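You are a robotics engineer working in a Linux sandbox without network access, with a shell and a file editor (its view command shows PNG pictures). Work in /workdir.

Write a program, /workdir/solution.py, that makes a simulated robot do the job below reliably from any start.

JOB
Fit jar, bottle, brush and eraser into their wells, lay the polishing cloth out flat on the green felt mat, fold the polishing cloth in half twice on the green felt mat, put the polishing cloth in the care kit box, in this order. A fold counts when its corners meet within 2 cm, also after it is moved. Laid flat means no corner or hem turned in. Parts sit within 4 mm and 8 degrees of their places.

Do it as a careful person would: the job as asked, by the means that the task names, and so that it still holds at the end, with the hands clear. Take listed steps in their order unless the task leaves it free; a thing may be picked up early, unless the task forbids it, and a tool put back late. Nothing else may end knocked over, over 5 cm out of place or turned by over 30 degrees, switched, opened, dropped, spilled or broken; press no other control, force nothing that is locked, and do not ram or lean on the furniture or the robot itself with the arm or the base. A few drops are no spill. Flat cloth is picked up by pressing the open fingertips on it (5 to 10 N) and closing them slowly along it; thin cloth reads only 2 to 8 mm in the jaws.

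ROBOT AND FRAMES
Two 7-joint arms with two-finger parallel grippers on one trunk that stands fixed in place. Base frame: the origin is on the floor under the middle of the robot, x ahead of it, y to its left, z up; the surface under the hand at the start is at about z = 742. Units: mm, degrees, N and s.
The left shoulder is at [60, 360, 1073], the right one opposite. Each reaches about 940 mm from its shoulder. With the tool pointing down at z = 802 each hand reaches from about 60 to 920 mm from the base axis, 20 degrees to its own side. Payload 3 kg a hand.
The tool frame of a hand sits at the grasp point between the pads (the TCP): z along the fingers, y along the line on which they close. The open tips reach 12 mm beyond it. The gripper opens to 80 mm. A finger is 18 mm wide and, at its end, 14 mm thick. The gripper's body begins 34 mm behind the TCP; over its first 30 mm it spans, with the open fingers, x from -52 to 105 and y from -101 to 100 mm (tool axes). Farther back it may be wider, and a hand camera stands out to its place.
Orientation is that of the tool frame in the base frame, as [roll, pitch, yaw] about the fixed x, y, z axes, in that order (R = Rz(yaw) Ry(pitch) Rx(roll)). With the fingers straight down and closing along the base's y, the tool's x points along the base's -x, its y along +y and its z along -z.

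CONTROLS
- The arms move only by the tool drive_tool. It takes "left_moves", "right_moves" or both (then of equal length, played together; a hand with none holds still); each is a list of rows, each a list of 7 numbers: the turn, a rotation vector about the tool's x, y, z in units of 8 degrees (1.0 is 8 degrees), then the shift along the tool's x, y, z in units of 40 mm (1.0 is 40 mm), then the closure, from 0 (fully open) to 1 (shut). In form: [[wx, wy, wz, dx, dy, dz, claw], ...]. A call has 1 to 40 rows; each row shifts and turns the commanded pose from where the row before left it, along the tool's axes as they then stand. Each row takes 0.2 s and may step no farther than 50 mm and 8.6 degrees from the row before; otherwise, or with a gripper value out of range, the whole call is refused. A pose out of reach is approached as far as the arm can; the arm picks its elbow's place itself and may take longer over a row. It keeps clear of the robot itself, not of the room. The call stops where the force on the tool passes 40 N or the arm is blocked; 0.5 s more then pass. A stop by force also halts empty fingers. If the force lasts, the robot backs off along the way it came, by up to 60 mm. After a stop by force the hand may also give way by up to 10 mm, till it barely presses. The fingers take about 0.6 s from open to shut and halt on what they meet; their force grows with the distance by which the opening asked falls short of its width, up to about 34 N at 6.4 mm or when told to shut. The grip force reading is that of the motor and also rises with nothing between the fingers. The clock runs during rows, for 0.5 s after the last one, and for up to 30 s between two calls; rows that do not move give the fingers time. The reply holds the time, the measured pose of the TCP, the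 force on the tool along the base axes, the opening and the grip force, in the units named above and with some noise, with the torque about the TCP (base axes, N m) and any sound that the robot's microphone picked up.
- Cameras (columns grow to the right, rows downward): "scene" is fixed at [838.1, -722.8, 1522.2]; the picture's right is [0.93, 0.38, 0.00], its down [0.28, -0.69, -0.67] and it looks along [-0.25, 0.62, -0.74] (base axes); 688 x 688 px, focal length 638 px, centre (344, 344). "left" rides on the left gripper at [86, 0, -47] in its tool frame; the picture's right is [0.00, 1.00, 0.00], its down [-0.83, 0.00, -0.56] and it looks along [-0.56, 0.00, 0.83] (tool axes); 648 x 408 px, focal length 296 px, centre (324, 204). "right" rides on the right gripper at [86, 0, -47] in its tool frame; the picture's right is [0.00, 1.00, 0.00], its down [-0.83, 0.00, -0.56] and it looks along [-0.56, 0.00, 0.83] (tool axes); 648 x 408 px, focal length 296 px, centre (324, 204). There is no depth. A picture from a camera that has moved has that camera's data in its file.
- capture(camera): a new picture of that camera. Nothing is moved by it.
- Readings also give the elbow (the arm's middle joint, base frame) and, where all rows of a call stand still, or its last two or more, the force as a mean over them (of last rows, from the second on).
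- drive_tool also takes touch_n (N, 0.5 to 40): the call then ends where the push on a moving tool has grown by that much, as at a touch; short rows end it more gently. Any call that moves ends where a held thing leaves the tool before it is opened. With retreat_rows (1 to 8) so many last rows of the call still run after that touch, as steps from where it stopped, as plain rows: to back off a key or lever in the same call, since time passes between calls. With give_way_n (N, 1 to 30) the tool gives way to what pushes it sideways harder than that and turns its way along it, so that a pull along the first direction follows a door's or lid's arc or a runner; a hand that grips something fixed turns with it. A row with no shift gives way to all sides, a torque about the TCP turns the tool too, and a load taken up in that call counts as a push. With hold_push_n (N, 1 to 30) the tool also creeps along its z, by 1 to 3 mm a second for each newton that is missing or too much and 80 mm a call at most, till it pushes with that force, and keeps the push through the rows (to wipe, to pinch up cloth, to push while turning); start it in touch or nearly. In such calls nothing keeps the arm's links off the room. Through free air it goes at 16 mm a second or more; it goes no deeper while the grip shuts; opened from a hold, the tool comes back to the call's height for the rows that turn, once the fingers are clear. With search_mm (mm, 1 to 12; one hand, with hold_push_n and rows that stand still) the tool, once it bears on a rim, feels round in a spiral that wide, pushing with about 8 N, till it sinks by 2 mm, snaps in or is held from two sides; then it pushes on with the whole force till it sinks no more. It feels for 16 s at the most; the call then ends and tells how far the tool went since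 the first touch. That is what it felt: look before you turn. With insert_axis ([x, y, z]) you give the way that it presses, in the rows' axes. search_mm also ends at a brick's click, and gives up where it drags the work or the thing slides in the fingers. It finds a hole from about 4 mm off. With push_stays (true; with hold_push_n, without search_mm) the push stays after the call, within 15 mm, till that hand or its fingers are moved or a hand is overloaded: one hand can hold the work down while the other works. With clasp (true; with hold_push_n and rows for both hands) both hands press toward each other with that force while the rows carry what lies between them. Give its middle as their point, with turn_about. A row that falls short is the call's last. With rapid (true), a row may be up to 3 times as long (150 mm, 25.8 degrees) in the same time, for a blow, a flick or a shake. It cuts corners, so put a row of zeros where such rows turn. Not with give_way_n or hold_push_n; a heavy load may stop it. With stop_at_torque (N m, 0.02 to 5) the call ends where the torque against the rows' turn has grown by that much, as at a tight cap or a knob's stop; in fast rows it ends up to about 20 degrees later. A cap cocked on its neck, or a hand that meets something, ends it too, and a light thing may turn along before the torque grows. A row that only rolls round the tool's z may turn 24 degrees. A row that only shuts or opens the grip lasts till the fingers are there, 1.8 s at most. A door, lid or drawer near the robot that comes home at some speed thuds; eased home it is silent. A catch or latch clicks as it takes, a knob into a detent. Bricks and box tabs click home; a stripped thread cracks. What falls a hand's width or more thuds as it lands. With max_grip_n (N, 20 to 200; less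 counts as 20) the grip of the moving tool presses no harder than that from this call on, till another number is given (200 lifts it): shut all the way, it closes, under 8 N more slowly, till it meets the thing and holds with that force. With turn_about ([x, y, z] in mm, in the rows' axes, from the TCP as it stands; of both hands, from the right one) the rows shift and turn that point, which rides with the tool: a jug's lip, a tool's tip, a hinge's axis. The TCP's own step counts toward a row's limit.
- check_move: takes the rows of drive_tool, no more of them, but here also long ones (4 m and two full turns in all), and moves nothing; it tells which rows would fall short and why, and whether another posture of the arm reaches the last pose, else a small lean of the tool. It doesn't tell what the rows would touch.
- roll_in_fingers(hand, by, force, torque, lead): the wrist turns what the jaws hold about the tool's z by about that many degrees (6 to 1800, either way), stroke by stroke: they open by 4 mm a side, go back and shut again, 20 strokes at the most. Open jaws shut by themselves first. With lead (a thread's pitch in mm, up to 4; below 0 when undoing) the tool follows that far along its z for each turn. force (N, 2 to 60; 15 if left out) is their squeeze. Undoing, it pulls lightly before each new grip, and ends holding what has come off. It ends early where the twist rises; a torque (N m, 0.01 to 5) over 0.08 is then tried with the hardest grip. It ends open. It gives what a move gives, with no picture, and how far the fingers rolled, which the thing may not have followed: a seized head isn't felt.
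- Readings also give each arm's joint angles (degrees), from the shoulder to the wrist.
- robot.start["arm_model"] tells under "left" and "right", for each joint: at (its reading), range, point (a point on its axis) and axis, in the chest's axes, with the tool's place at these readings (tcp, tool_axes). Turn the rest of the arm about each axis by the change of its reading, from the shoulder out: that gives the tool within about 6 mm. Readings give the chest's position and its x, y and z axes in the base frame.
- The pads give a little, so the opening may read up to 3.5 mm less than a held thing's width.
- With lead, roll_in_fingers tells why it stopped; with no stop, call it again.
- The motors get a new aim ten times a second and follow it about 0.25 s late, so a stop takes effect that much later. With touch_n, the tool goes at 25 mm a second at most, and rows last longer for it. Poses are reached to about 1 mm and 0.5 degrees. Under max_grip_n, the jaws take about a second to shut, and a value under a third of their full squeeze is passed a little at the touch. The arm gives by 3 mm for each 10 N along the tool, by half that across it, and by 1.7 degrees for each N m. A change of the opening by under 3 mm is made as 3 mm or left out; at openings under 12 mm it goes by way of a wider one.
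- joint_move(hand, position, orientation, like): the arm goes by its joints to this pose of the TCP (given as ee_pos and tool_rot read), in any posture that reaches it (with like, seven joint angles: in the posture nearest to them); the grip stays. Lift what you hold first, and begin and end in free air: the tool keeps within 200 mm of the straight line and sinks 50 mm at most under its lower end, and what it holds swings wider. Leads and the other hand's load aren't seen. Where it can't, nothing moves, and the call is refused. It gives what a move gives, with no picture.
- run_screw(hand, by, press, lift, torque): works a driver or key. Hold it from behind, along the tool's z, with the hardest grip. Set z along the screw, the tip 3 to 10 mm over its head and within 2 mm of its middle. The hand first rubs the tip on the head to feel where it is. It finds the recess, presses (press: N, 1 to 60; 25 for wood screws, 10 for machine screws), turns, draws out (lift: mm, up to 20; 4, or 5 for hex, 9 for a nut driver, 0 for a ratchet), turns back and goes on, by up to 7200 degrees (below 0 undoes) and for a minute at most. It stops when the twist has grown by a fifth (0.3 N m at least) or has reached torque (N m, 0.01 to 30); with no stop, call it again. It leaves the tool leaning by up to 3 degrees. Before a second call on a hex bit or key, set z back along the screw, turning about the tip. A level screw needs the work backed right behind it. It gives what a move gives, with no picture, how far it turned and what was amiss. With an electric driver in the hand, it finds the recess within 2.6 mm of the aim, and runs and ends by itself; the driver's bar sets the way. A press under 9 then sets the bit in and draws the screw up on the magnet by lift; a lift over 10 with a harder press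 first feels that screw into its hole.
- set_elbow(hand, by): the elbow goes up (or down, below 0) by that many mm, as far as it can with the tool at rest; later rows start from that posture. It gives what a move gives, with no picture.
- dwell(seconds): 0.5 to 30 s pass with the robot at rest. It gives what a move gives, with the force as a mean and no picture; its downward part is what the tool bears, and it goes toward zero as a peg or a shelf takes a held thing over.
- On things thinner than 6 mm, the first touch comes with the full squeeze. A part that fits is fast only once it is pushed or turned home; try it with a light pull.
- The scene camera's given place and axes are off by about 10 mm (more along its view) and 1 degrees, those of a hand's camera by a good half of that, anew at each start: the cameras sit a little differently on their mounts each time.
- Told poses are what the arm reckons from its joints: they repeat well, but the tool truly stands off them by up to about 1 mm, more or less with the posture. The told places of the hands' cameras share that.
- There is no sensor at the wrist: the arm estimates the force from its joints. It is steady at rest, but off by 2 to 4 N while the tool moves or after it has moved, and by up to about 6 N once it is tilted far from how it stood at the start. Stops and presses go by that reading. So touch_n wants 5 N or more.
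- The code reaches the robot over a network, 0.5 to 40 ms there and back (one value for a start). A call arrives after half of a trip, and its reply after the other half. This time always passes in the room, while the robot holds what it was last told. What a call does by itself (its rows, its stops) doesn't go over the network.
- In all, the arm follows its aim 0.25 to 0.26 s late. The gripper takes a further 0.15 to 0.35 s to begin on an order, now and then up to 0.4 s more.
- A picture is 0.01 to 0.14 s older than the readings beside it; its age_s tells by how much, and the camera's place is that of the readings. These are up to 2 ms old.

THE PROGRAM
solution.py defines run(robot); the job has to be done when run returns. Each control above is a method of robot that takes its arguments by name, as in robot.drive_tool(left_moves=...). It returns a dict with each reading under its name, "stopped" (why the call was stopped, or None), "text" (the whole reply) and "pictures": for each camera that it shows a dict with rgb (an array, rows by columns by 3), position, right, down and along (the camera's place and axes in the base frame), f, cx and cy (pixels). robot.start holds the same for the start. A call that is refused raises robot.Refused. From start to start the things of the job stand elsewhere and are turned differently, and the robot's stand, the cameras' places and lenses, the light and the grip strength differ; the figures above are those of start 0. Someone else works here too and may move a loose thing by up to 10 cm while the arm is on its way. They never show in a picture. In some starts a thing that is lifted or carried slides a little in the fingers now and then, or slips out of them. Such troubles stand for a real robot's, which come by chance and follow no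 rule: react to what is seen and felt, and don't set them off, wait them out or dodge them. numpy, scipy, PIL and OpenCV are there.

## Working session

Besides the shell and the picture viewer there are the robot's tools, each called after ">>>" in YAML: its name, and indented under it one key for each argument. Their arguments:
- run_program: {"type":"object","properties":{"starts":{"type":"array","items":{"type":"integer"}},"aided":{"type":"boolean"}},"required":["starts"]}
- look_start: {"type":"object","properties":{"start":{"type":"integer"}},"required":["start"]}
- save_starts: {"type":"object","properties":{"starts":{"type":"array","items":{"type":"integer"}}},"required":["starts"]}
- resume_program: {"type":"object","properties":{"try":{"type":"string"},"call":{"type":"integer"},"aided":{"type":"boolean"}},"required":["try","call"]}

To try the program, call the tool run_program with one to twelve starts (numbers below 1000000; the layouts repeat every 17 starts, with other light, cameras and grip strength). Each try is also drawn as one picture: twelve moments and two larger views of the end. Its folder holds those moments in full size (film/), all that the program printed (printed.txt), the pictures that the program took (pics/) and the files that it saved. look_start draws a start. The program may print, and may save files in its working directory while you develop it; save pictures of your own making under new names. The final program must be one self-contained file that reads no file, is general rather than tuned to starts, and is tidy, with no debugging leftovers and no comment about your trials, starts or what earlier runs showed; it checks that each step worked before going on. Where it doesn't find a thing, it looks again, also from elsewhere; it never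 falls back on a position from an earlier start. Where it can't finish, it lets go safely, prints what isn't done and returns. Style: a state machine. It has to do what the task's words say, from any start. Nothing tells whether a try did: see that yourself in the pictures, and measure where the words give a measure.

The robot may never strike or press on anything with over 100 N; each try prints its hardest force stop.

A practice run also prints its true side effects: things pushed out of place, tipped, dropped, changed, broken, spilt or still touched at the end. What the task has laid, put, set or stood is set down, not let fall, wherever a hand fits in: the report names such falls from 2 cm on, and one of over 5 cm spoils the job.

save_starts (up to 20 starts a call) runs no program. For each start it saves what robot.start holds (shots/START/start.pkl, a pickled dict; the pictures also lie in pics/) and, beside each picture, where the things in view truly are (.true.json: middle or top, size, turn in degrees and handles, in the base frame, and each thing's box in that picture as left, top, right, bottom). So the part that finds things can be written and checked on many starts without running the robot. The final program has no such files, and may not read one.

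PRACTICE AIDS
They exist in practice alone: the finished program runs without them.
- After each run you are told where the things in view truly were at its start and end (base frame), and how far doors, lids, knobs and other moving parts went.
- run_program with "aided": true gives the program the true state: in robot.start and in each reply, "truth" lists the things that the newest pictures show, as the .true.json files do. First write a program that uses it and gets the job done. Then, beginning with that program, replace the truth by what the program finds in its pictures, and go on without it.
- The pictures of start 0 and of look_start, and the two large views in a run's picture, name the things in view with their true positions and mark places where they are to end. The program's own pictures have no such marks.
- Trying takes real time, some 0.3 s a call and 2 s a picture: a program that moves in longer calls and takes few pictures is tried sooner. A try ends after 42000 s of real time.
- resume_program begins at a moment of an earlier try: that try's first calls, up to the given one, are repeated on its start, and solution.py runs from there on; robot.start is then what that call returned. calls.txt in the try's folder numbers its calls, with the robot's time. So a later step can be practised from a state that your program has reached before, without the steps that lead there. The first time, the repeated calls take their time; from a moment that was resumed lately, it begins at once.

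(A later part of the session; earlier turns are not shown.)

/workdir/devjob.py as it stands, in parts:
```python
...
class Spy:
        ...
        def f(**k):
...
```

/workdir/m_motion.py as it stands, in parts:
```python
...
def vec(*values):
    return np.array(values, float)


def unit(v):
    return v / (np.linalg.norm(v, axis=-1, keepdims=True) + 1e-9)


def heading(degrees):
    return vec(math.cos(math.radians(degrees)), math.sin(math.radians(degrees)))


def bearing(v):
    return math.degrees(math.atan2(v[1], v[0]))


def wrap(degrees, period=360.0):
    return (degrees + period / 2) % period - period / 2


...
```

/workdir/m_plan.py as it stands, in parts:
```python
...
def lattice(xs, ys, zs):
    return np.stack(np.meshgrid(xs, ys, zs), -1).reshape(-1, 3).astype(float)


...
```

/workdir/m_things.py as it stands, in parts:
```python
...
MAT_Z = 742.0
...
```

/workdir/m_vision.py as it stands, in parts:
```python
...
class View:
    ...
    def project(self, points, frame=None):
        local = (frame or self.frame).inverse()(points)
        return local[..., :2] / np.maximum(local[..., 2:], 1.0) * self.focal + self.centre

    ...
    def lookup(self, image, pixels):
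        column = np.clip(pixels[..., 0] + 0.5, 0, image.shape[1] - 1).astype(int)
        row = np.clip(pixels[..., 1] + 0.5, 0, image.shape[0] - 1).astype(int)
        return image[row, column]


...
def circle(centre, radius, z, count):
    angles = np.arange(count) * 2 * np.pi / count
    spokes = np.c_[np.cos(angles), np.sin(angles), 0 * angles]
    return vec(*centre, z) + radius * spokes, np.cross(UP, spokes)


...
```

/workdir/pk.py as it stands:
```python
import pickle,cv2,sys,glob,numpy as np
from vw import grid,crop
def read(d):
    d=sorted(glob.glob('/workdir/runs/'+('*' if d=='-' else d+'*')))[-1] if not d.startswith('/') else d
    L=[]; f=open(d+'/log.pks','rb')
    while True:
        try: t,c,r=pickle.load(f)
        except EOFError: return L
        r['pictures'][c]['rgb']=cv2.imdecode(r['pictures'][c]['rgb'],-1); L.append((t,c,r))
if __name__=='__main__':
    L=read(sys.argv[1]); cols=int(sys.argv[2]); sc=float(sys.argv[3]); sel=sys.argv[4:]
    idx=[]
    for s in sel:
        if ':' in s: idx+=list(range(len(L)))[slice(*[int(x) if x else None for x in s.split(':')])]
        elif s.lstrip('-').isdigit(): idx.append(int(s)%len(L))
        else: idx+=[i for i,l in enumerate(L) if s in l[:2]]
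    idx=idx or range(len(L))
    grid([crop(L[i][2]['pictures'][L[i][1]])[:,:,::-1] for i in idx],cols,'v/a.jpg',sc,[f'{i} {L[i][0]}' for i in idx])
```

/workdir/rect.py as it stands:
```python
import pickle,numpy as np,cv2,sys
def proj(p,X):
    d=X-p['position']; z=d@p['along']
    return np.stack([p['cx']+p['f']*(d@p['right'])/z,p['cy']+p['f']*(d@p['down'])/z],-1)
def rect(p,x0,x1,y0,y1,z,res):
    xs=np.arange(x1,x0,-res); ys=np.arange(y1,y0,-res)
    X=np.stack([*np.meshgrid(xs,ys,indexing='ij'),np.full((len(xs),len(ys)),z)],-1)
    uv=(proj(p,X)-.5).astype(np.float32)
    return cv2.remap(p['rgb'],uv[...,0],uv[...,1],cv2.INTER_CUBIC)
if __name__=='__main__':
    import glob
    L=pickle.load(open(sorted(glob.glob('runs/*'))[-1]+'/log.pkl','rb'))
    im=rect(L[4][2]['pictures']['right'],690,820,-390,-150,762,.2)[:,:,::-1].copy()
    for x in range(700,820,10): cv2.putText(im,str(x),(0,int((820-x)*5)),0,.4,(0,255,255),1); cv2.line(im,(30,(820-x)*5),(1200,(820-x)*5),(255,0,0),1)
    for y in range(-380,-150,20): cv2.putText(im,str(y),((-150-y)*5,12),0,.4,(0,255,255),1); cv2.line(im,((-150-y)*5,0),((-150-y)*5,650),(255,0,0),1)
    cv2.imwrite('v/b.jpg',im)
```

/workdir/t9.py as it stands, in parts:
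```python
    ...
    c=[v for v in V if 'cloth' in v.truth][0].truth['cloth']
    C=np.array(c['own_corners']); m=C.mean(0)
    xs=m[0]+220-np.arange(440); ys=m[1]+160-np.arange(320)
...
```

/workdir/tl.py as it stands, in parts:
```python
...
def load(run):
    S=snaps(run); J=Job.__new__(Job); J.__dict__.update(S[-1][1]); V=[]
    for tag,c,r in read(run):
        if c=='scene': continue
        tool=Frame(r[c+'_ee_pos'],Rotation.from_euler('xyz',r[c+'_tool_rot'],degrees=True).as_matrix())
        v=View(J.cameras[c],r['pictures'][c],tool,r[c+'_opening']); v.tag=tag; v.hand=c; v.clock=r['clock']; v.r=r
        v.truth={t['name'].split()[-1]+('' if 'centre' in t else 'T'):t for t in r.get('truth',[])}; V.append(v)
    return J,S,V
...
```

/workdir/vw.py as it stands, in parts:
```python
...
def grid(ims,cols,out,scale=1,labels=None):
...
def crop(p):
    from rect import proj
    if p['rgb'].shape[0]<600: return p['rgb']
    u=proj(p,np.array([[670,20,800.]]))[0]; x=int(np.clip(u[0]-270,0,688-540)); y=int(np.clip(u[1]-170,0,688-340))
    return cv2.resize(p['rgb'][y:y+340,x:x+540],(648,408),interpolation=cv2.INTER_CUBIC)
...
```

View /workdir/v/a.jpg

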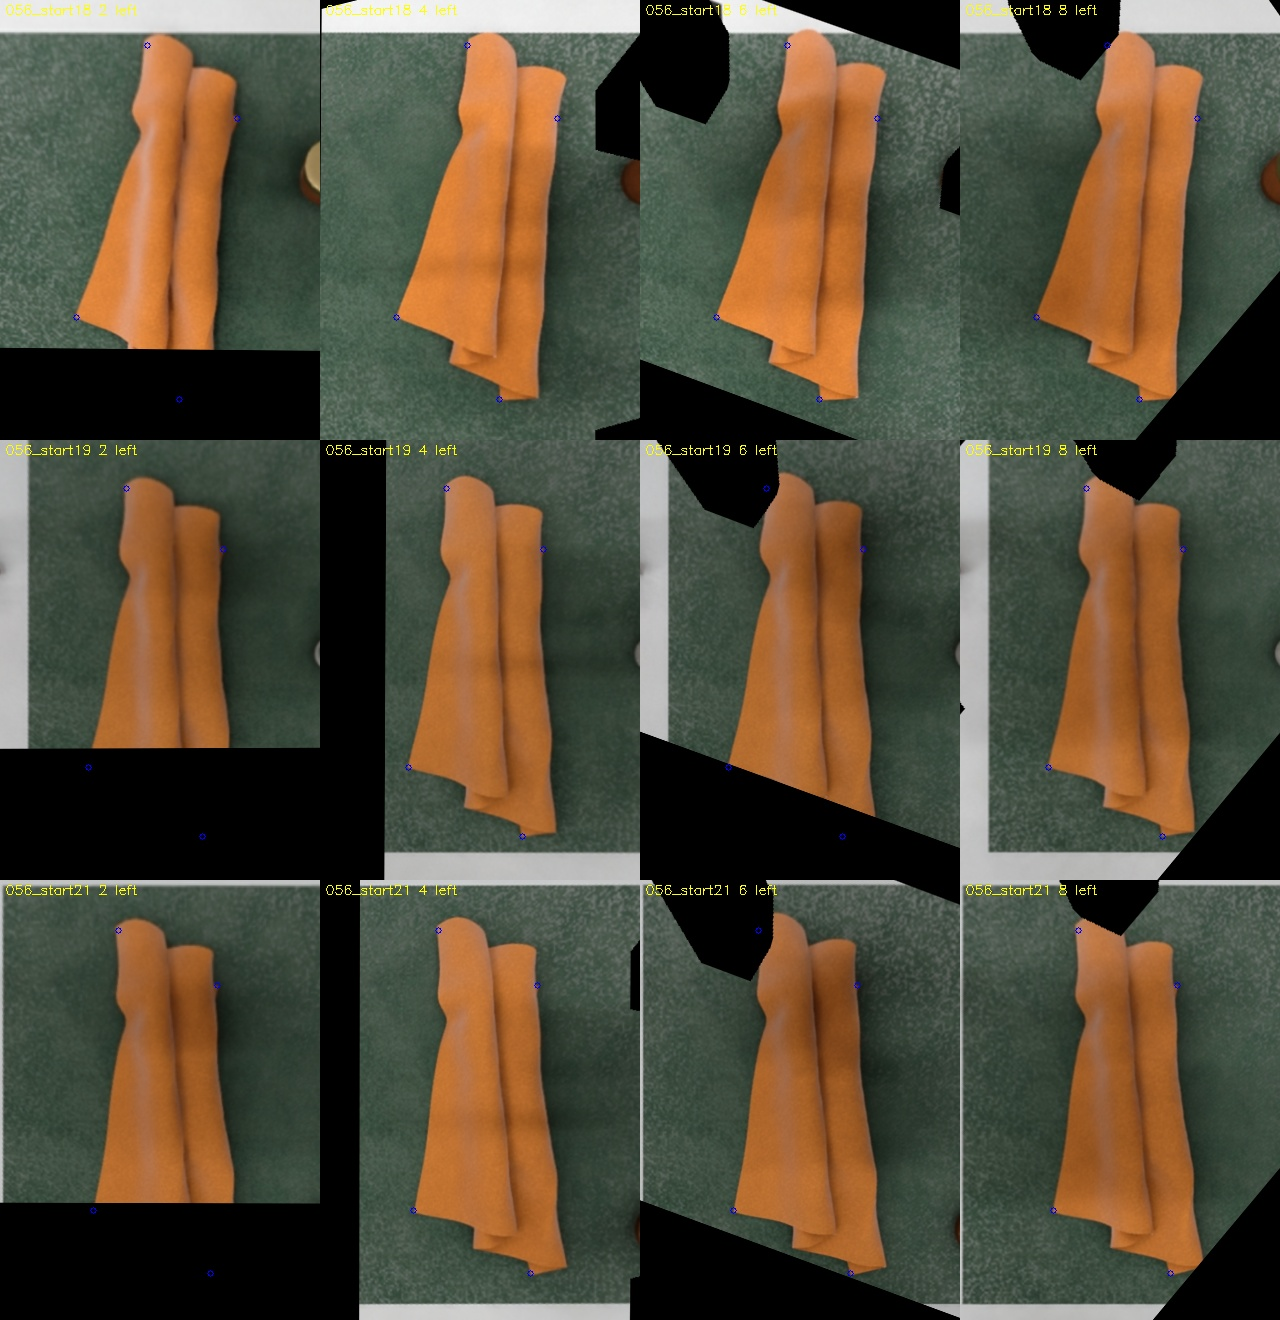

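```bash
cd /workdir; cat > m_fabric.py <<'E'
# ---------------------------------------------------------------------------
# The looks of the cloth
# ---------------------------------------------------------------------------

CLOTH_SIDE = 302.0


def redness(view):
    red, green, blue = cv2.split(view.colours)
    return np.minimum(red - green, 3 * (green - blue)) / (red + green + 0.05)


class Silhouette:
    """The cloth from above: the largest patch of ground that is orange in every view that shows it."""

    def __init__(self, views, centre, level=MAT_Z + 2):
        origin = np.round(centre[:2]) - (400, 560)
        ground = lattice(origin[0] + np.arange(800), origin[1] + np.arange(1120), (level,)).reshape(1120, 800, 3)
        seen, bare = np.zeros((2, *ground.shape[:2]), bool)
        for view in views:
            pixels = view.project(ground).astype(np.float32)
            shown = view.lookup(view.clear, pixels)
            seen |= shown
            bare |= shown & (cv2.remap(redness(view), pixels, None, cv2.INTER_LINEAR) < 0.07)
        mask = cv2.morphologyEx((seen & ~bare).astype(np.uint8), cv2.MORPH_OPEN, np.ones((3, 3)))
        contours = cv2.findContours(mask, cv2.RETR_EXTERNAL, cv2.CHAIN_APPROX_NONE)[0]
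        contour = max(contours, key=cv2.contourArea, default=np.zeros((1, 1, 2), np.int32))
        inside = cv2.fillPoly(np.zeros_like(mask), [contour], 1)
        self.rim = contour[:, 0] + origin
        self.points = ground[inside > 0][:, :2]
        self.centre = self.points.mean(axis=0)
        self.share = len(self.points) / CLOTH_SIDE ** 2
        hidden = ndimage.binary_dilation(~seen, iterations=3)[contour[:, 0, 1], contour[:, 0, 0]]
        self.cut = self.rim[hidden]

    @property
    def found(self):
        return self.share > 0.08

    @property
    def whole(self):
        return self.found and len(self.cut) < 15

    @property
    def yaw(self):
        """The turn of the smallest rectangle round it, between -45 and 45 degrees."""
        return wrap(cv2.minAreaRect(self.rim.astype(np.float32))[2], 90)

    def extent(self, direction):
        return np.ptp(self.rim @ heading(direction))

    def edge(self, direction, aside=0.0, length=110.0):
        """The middle and the outward bearing of a stretch of the rim that faces in direction."""
        out, left = heading(direction), heading(direction + 90)
        local = (self.rim - self.centre) @ np.c_[left, out] - (aside, 0)
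        stations = np.arange(-length / 2, length / 2 + 1, 5)
        depths = [local[np.abs(local[:, 0] - station) < 2, 1].max(initial=-np.inf) for station in stations]
        met = np.isfinite(depths)
        slope, depth = np.polyfit(stations[met], np.array(depths)[met], 1)
        return self.centre + left * aside + out * depth, direction - math.degrees(math.atan(slope))

    def corners(self, yaw):
        """Its outermost points: near left, near right, far right and far left."""
        return np.array([self.rim[np.argmax(self.rim @ heading(yaw + turn))] for turn in (135, 225, 315, 45)])
E
cat > t10.py <<'E'
from tl import *
ims=[];lab=[]
def show(s,C=None,size=460):
    im=np.zeros((size,size,3),np.uint8); f=lambda p:(int(size/2-(p[1]-s.centre[1])),int(size/2-(p[0]-s.centre[0])))
    for p in s.rim: cv2.circle(im,f(p),0,(255,255,255))
    for p in s.cut: cv2.circle(im,f(p),1,(0,0,255))
    for p in C: cv2.circle(im,f(p),3,(0,255,0))
    return im
for run in sys.argv[1:]:
    J,S,V=load(run)
    c=[v for v in V if 'cloth' in v.truth][0].truth['cloth']
    C=np.array(c['own_corners'])[:,:2]; t=time.time()
    s=Silhouette([V[k] for k in (4,6,8)],J.mat.origin)
    e=unit(C[2]-C[1]); P=C[1]+e*135-vec(-e[1],e[0])*2
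    p,b=s.edge(-90,-20)
    print(run,J.mat.origin.round()[:2],'%.3f'%s.share,s.whole,s.centre.round(),'yaw %.1f e %.1f edge %.1f'%(s.yaw,bearing(e),b+90),(P-p).round(1),'%.1f s'%(time.time()-t))
    ims.append(show(s,[*C,P,p])[:,100:-100]); lab.append(run)
grid(ims,6,'v/a.jpg',.8,lab)
E
python3 t10.py 056_start{8,9,18,19,21,22,23,24,27,28,29,32} 057_start{2,5,7,11,12,16}
```

```text
056_start8 [760.  35.] 0.394 True [781. 339.] yaw 13.4 e 6.6 edge 17.3 [-9.4  9.9] 0.2 s
056_start9 [ 710. -115.] 0.390 True [723. 170.] yaw -5.9 e -12.9 edge -2.7 [-25.9  11.4] 0.1 s
056_start18 [710.  35.] 0.397 True [730. 290.] yaw -4.5 e -11.7 edge -2.5 [-25.4  14.5] 0.1 s
056_start19 [710. -65.] 0.391 True [690. 243.] yaw 2.4 e -4.2 edge 6.3 [-19.    9.9] 0.1 s
056_start21 [710. -64.] 0.387 True [701. 218.] yaw 5.8 e -1.4 edge 9.1 [-15.7   9.5] 0.1 s
056_start22 [710.  52.] 0.310 True [705. 334.] yaw -1.9 e -9.0 edge 0.2 [-25.5  -4.1] 0.1 s
056_start23 [710. -64.] 0.386 True [691. 203.] yaw -5.7 e -13.1 edge -2.6 [-24.3  12.1] 0.1 s
056_start24 [710. -64.] 0.384 True [731. 226.] yaw -1.5 e -8.2 edge 3.2 [-23.    9.9] 0.1 s
056_start27 [710. -15.] 0.392 True [723. 245.] yaw 0.7 e -6.6 edge 4.3 [-19.4  10.8] 0.1 s
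056_start28 [710.  36.] 0.388 True [716. 319.] yaw 6.2 e -0.8 edge 9.9 [-17.8  10.7] 0.1 s
056_start29 [710. -64.] 0.394 True [710. 213.] yaw -6.6 e -13.9 edge -4.2 [-25.4  13.6] 0.1 s
056_start32 [710.  36.] 0.393 True [721. 269.] yaw -1.5 e -8.6 edge 1.3 [-21.6  11.6] 0.1 s
057_start2 [710. -64.] 0.385 True [690. 243.] yaw 2.3 e -4.2 edge 6.3 [-18.9   9.3] 0.2 s
057_start5 [710.  36.] 0.388 True [699. 325.] yaw -2.1 e -9.0 edge 0.9 [-19.9  10.1] 0.1 s
057_start7 [710. -65.] 0.388 True [732. 226.] yaw -1.5 e -8.4 edge 3.3 [-23.5  10.9] 0.1 s
057_start11 [710.  36.] 0.385 True [715. 318.] yaw 6.0 e -0.8 edge 10.1 [-17.4  10.5] 0.1 s
057_start12 [710. -64.] 0.399 True [711. 213.] yaw -6.8 e -13.9 edge -4.4 [-26.9  13.8] 0.1 s
057_start16 [711. -65.] 0.410 True [739. 130.] yaw 0.0 e -6.2 edge 4.0 [-21.8  15.3] 0.1 s
```

View /workdir/v/a.jpg

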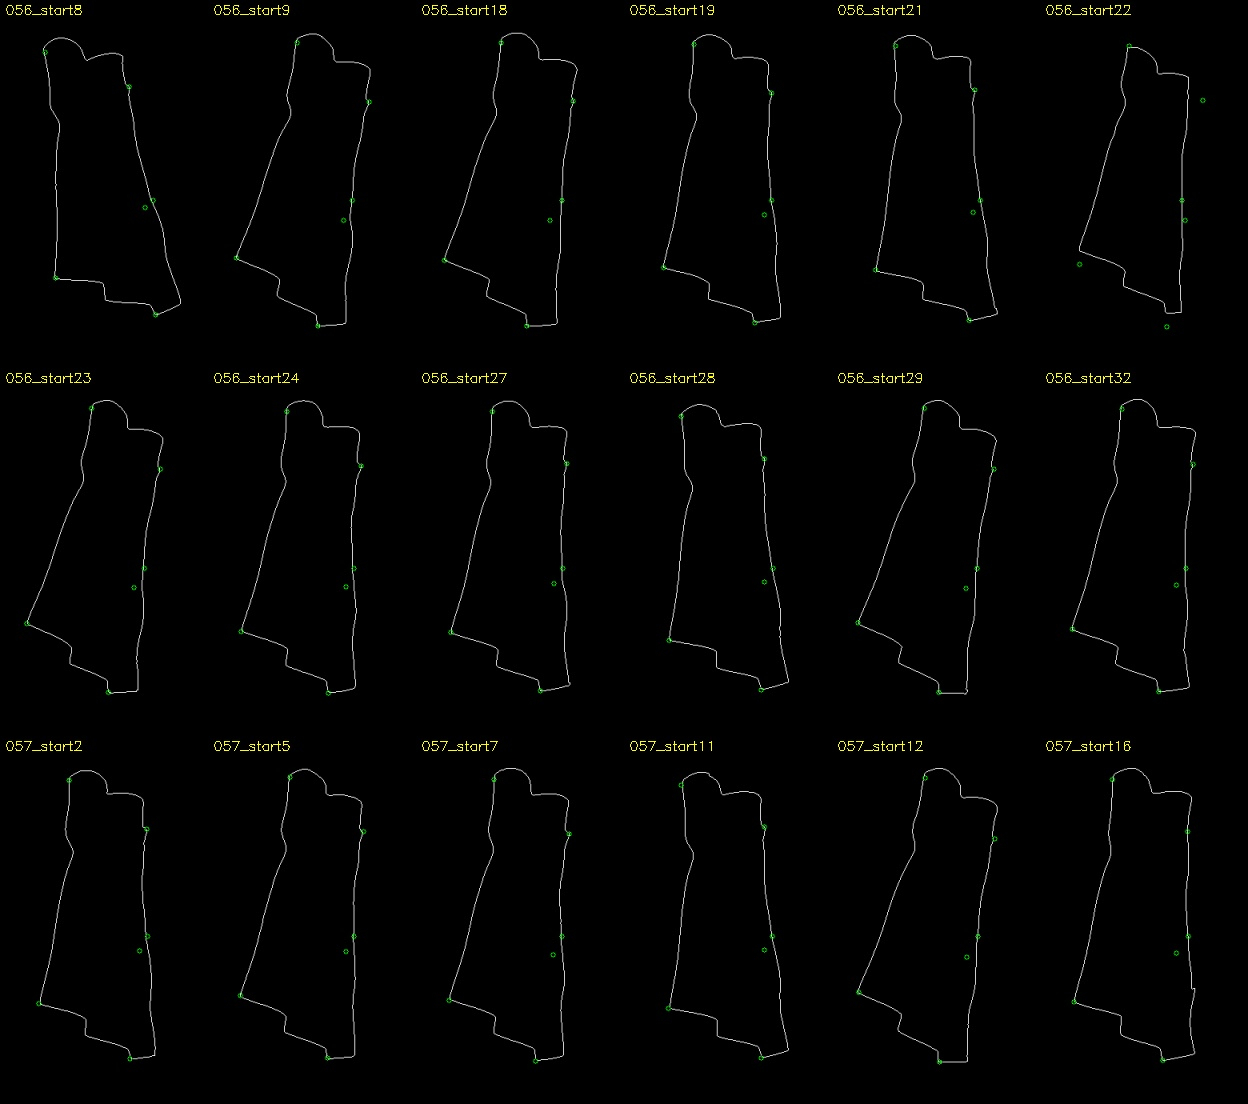

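```bash
cd /workdir; grep -v pic runs/044_start10/trace.txt | cut -c1-330 | head -24; echo; grep -v pic runs/014_start10/trace.txt | cut -c1-330 | sed -n 10,24p; grep -v pic runs/050_start10/trace.txt | cut -c1-230 | sed -n 1,24p
```

```text
#2 t=275.1 real 3 n=2   | l [681.6, 57.7, 785.5] [-179.4, 20.0, 87.6] F[2.2, -0.1, 0.5] T[0.05, 0.15, -0.03] o53.8 g0 | r [676.3, -67.3, 784.5] [179.6, 19.9, -92.3] F[1.2, -1.7, -0.7] T[0.41, 0.07, -0.03] o53.8 g0
#4 t=276.2 real 8 n=3   | l [682.1, 57.9, 762.1] [-179.4, 20.1, 87.6] F[0.2, -0.7, -0.2] T[0.06, -0.06, 0.04] o53.8 g0 | r [676.5, -67.2, 761.1] [179.4, 20.1, -91.9] F[1.8, -0.9, 0.9] T[0.17, 0.18, 0.06] o53.8 g0
#5 t=277.9 real 15 n=6   | l [682.4, 57.6, 758.8] [180.0, 20.0, 87.4] F[-5.9, -0.4, 20.6] T[0.36, -0.1, 0.16] o53.6 g0 | r [677.5, -66.8, 758.0] [179.9, 20.1, -91.8] F[-1.8, -2.8, 21.5] T[0.04, 0.4, 0.16] o54.0 g0
#7 t=279.5 real 16 n=4   | l [683.8, 57.3, 759.0] [179.9, 20.3, 87.6] F[-0.9, -2.6, 18.6] T[0.29, 0.0, 0.15] o32.8 g4 | r [677.9, -66.4, 758.1] [179.6, 20.0, -91.9] F[-2.1, -2.9, 21.7] T[0.08, 0.55, 0.09] o33.2 g3
#9 t=280.7 real 17 n=3  stopped in row 1 (right hand): the held thing left the tool; the commanded pose is now the measured one | l [684.8, 57.5, 760.1] [-179.9, 20.1, 87.7] F[-0.2, -0.6, 0.9] T[0.06, -0.15, 0.08] o25.0 g0 | r [678.3, -66.4, 758.2] [179.5, 19.8, -92.0] F[3.3, -1.1, 1.8] T[0.19, 0.27, 0.01] o28.8 g0
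#10 t=282.2 real 14 n=2   | l [684.4, 57.7, 759.0] [179.9, 20.1, 87.6] F[-0.2, -0.4, 23.3] T[0.13, -0.11, 0.17] o24.2 g5 | r [678.6, -66.5, 757.9] [179.8, 20.2, -91.9] F[2.1, 0.6, 21.0] T[0.1, 0.48, 0.06] o28.4 g1
#11 t=284.0 real 17 n=2  stopped in row 2 (left hand): the held thing left the tool; the commanded pose is now the measured one | l [686.0, 57.3, 759.5] [179.9, 20.0, 87.4] F[-0.5, 1.3, 3.9] T[-0.08, 0.0, 0.12] o18.0 g0 | r [679.1, -66.5, 758.0] [179.7, 20.2, -92.0] F[2.2, -1.8, 2.7] T[0.28, 0.23, 0.03] o16.8 g0
#12 t=284.9 real 9 n=2   | l [685.5, 57.5, 759.1] [179.9, 20.0, 87.4] F[5.0, -1.2, 18.3] T[-0.03, -0.07, 0.09] o18.0 g0 | r [678.9, -66.7, 757.9] [180.0, 20.4, -92.0] F[4.4, 0.0, 19.1] T[0.3, 0.42, 0.1] o16.8 g0
#14 t=287.3 real 29 n=1 {'max_grip_n': 20}  | l [683.7, 57.9, 758.9] [-179.9, 20.0, 87.8] F[2.2, -2.3, 18.6] T[0.23, -0.07, 0.11] o4.2 g22 | r [678.0, -66.3, 757.9] [180.0, 20.3, -92.1] F[3.3, 0.1, 18.5] T[0.42, 0.41, 0.02] o3.0 g22
#17 t=288.7 real 16 n=4   | l [680.6, 57.8, 799.3] [-179.8, 20.0, 87.8] F[1.1, -2.5, -0.4] T[0.13, 0.06, 0.11] o4.2 g22 | r [675.6, -67.3, 800.1] [-179.8, 20.1, -92.1] F[2.2, 0.3, -0.2] T[0.24, 0.17, -0.09] o2.8 g21
#18 t=291.0 real 24 n=9   | l [755.2, 55.2, 907.5] [-179.8, 20.0, 87.8] F[0.4, -2.9, 0.2] T[-0.14, 0.12, 0.02] o4.2 g22 | r [750.4, -70.8, 908.1] [-179.8, 20.0, -92.1] F[0.8, 0.7, -0.6] T[0.13, 0.21, -0.15] o2.8 g22
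#21 t=296.1 real 51 n=18   | l [561.5, 62.7, 768.2] [179.9, 20.1, 87.8] F[1.6, -3.0, 4.8] T[0.29, -0.15, 0.18] o4.8 g22 | r [556.1, -62.8, 766.1] [-179.8, 20.1, -92.1] F[3.1, 1.2, -0.9] T[0.27, 0.26, 0.01] o2.8 g21
#23 t=297.8 real 20 n=1   | l [561.7, 62.7, 767.9] [179.7, 20.1, 87.9] F[0.8, -0.2, 1.4] T[0.06, 0.05, 0.09] o29.6 g0 | r [556.1, -62.9, 766.2] [-179.8, 20.1, -92.1] F[2.8, -0.1, -1.3] T[0.2, 0.27, 0.01] o29.8 g0
#24 t=299.1 real 7 n=4   | l [545.5, 63.4, 809.9] [-179.7, 20.0, 88.0] F[1.6, -1.7, -0.8] T[0.15, 0.14, -0.1] o29.6 g0 | r [540.8, -62.4, 809.4] [-179.8, 20.1, -92.1] F[2.3, -0.3, -0.2] T[0.13, 0.31, -0.05] o29.8 g0
#25 t=301.6 real 5 n=10   | l [499.4, 400.2, 950.3] [-179.9, 0.0, 135.1] F[0.8, -0.8, -1.3] T[0.19, 0.06, -0.05] o80.0 g0 | r [579.2, -79.5, 899.7] [179.9, 10.2, -100.0] F[1.4, -0.2, -0.4] T[0.09, 0.21, -0.17] o79.6 g0
#26 t=304.5 real 5 n=12   | r [599.0, 0.8, 949.5] [-179.9, -19.9, 179.7] F[1.5, -1.6, -0.3] T[0.27, 0.18, -0.17] o79.6 g0

#12 t=224.6 real 4 n=2   | l [800.9, 6.0, 760.2] [180.0, 17.9, 178.3] F[0.1, -0.1, -1.0] o80.0 g0
#13 t=225.7 real 8 n=3 {'hold_push_n': 5}  | l [802.5, 5.0, 758.2] [180.0, 17.9, 178.3] F[-2.0, 1.4, 3.2] o80.0 g0
#14 t=226.4 real 7 n=1 {'hold_push_n': 5}  | l [824.9, 5.4, 758.4] [-180.0, 17.8, 178.2] F[-2.3, -3.2, 1.9] o80.0 g0
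#15 t=227.5 real 5 n=2   | l [825.0, 6.0, 816.0] [-180.0, 17.9, 178.3] F[1.1, -0.6, -1.9] o80.0 g0
#16 t=229.6 real 5 n=8   | l [659.2, 101.9, 1016.8] [-179.8, -19.7, 179.8] F[1.1, 0.1, -0.9] o80.0 g0
#18 t=232.7 real 8 n=12   | l [694.8, 123.1, 896.4] [179.8, 0.1, 87.7] F[1.0, 1.2, -0.7] o80.0 g0 | r [685.8, -109.4, 899.3] [-179.8, -0.1, -91.8] F[0.7, -0.7, 0.0] o80.0 g0
#19 t=234.0 real 3 n=3   | l [694.9, 122.1, 787.4] [179.8, 0.1, 87.7] F[0.1, 0.0, -2.5] o44.0 g0 | r [686.4, -110.0, 789.8] [-179.7, 0.1, -92.0] F[1.0, -0.3, 1.0] o45.2 g0
#20 t=234.9 real 4 n=2   | l [694.8, 122.3, 757.5] [179.8, 0.1, 87.7] F[0.7, -0.2, 0.0] o44.0 g0 | r [686.1, -109.7, 759.4] [-179.9, 0.0, -92.0] F[1.2, -0.6, 0.4] o45.0 g0
#21 t=241.0 real 80 n=4 {'hold_push_n': 7, 'max_grip_n': 200}  | l [696.1, 121.6, 756.0] [179.5, -0.1, 87.8] F[-0.6, -0.6, 6.8] o2.2 g43 | r [686.1, -109.7, 755.8] [-179.7, 0.0, -92.0] F[-0.1, -1.0, 7.9] o2.4 g19
#24 t=243.6 real 23 n=10   | l [743.9, 120.2, 897.0] [-179.7, 0.3, 87.8] F[1.4, 0.2, 0.4] o2.2 g43 | r [736.2, -111.6, 897.8] [179.8, 0.1, -92.0] F[0.6, -1.8, 0.9] o2.4 g19
#27 t=245.4 real 17 n=6   | l [654.1, 123.3, 827.8] [-179.7, 0.3, 87.8] F[0.1, -1.5, 0.3] o2.2 g43 | r [646.2, -109.0, 828.5] [179.9, 0.1, -92.0] F[0.6, -0.5, 0.7] o2.4 g18
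#29 t=247.2 real 15 n=6   | l [563.8, 126.6, 761.2] [-179.8, 0.3, 87.8] F[1.0, -1.7, 1.0] o2.2 g43 | r [556.1, -105.2, 762.3] [179.9, 0.1, -92.0] F[0.8, -1.0, 0.0] o2.4 g19
#32 t=248.3 real 9 n=1   | l [563.3, 126.6, 761.3] [-179.8, 0.3, 87.8] F[1.8, -1.6, -0.3] o20.4 g0 | r [556.0, -105.5, 762.0] [179.9, 0.1, -92.0] F[0.0, -0.9, -0.2] o20.4 g0
#33 t=249.4 real 6 n=2   | l [563.7, 126.6, 811.0] [-179.8, 0.3, 87.8] F[1.8, -0.3, -0.4] o20.2 g0 | r [555.8, -106.0, 812.0] [179.9, 0.1, -92.0] F[0.5, 0.1, 0.8] o20.4 g0
#34 t=252.5 real 5 n=13   | l [599.9, 101.7, 997.8] [-179.8, -20.3, 180.0] F[0.5, 0.8, 2.1] o79.8 g0 | r [560.4, -300.8, 998.5] [179.8, -15.0, -149.7] F[0.6, -1.2, 0.9] o79.8 g0
#1 t=305.2 real 6 n=4   | r [629.1, 4.9, 780.3] [-179.8, 0.0, 177.6] F[1.8, -1.3, -0.6] T[0.1, 0.17, -0.05] o80.0 g0
#2 t=306.1 real 7 n=2   | r [628.5, 4.6, 759.8] [-179.8, 0.2, 177.6] F[1.8, -1.4, 1.5] T[0.28, 0.23, 0.07] o80.0 g0
#3 t=307.2 real 18 n=3 {'hold_push_n': 6}  | r [629.1, 4.9, 758.7] [179.8, 0.3, 177.7] F[0.3, -2.5, 5.6] T[0.36, 0.26, 0.05] o80.0 g0
#4 t=311.6 real 86 n=19 {'hold_push_n': 6}  | r [616.2, -29.1, 758.5] [179.8, -0.2, -90.3] F[2.6, 0.7, 6.1] T[0.31, 0.58, -0.28] o80.0 g0
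#5 t=312.5 real 11 n=2   | r [615.9, -30.4, 815.0] [179.9, -0.3, -89.9] F[1.3, -0.6, -1.3] T[0.09, 0.19, -0.04] o80.0 g0
#6 t=315.6 real 11 n=13   | r [615.7, -29.8, 950.6] [-179.8, -20.0, 180.0] F[2.1, -0.9, -0.5] T[0.26, 0.25, -0.05] o80.0 g0
#9 t=317.5 real 5 n=6   | r [615.7, -100.9, 790.6] [-179.8, 0.0, 179.9] F[1.0, -0.4, 0.5] T[0.13, 0.17, -0.09] o48.0 g0
#11 t=319.6 real 17 n=5   | r [615.7, -101.1, 762.3] [-179.8, -0.1, 179.8] F[2.2, -1.5, 0.2] T[0.3, 0.2, 0.02] o33.2 g0
#12 t=321.3 real 22 n=4   | r [616.0, -108.7, 762.4] [-179.8, 0.0, 179.9] F[1.1, -0.8, 0.2] T[0.13, 0.27, -0.04] o14.2 g0
#13 t=322.5 real 17 n=1 {'max_grip_n': 20}  | r [615.9, -111.5, 762.8] [-179.8, 0.1, 179.8] F[0.6, -0.6, 2.0] T[0.02, 0.2, -0.09] o3.6 g37
#14 t=323.7 real 15 n=1   | r [615.9, -111.5, 763.0] [-179.8, 0.1, 179.8] F[0.6, -0.4, 0.7] T[0.02, 0.13, -0.11] o4.0 g23
#16 t=327.1 real 55 n=14   | r [615.6, -253.2, 825.8] [155.0, 0.0, 179.9] F[2.0, -0.5, 0.5] T[0.0, 0.35, -0.01] o4.0 g22
#19 t=329.1 real 31 n=7   | r [615.1, -333.2, 820.9] [155.0, 0.0, 179.9] F[1.4, -1.2, -0.8] T[0.24, 0.22, -0.01] o4.0 g22
#22 t=331.1 real 31 n=7   | r [615.6, -393.1, 786.8] [155.0, 0.0, 179.9] F[1.4, -1.0, -0.5] T[0.25, 0.34, 0.03] o4.0 g23
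#25 t=332.2 real 16 n=1   | r [615.6, -393.0, 786.9] [155.0, 0.0, 179.9] F[1.4, -1.1, -0.4] T[0.28, 0.35, 0.03] o19.8 g0
#26 t=333.6 real 13 n=4   | r [615.4, -408.2, 820.7] [155.0, 0.0, 179.9] F[1.7, -1.9, -0.6] T[0.37, 0.28, 0.0] o19.8 g0
#27 t=335.3 real 4 n=6   | r [599.9, -320.3, 951.1] [-179.7, -19.9, 179.5] F[1.6, -1.5, 1.8] T[0.24, 0.16, -0.13] o79.6 g0
```

```bash
cd /workdir; python3 - <<'E'
import pickle,cv2,numpy as np
from vw import grid,crop
ims=[];lab=[]
for run,idx in(('022',None),('045',None),('050',None)):
    L=pickle.load(open(f'runs/{run}_start10/log.pkl','rb'))
    for i,l in enumerate(L):
        if l[1]!='scene' and (run,l[0]) in(('045','fold2'),('045','down'),('050','turned'),('050','shut'),('050','end'),('050','in')):
            ims.append(crop(l[2]['pictures'][l[1]])[:,:,::-1]); lab.append(f'{run} {i} {l[0]}')
grid(ims,2,'v/a.jpg',1,lab)
E
```

```text
(no output)
```

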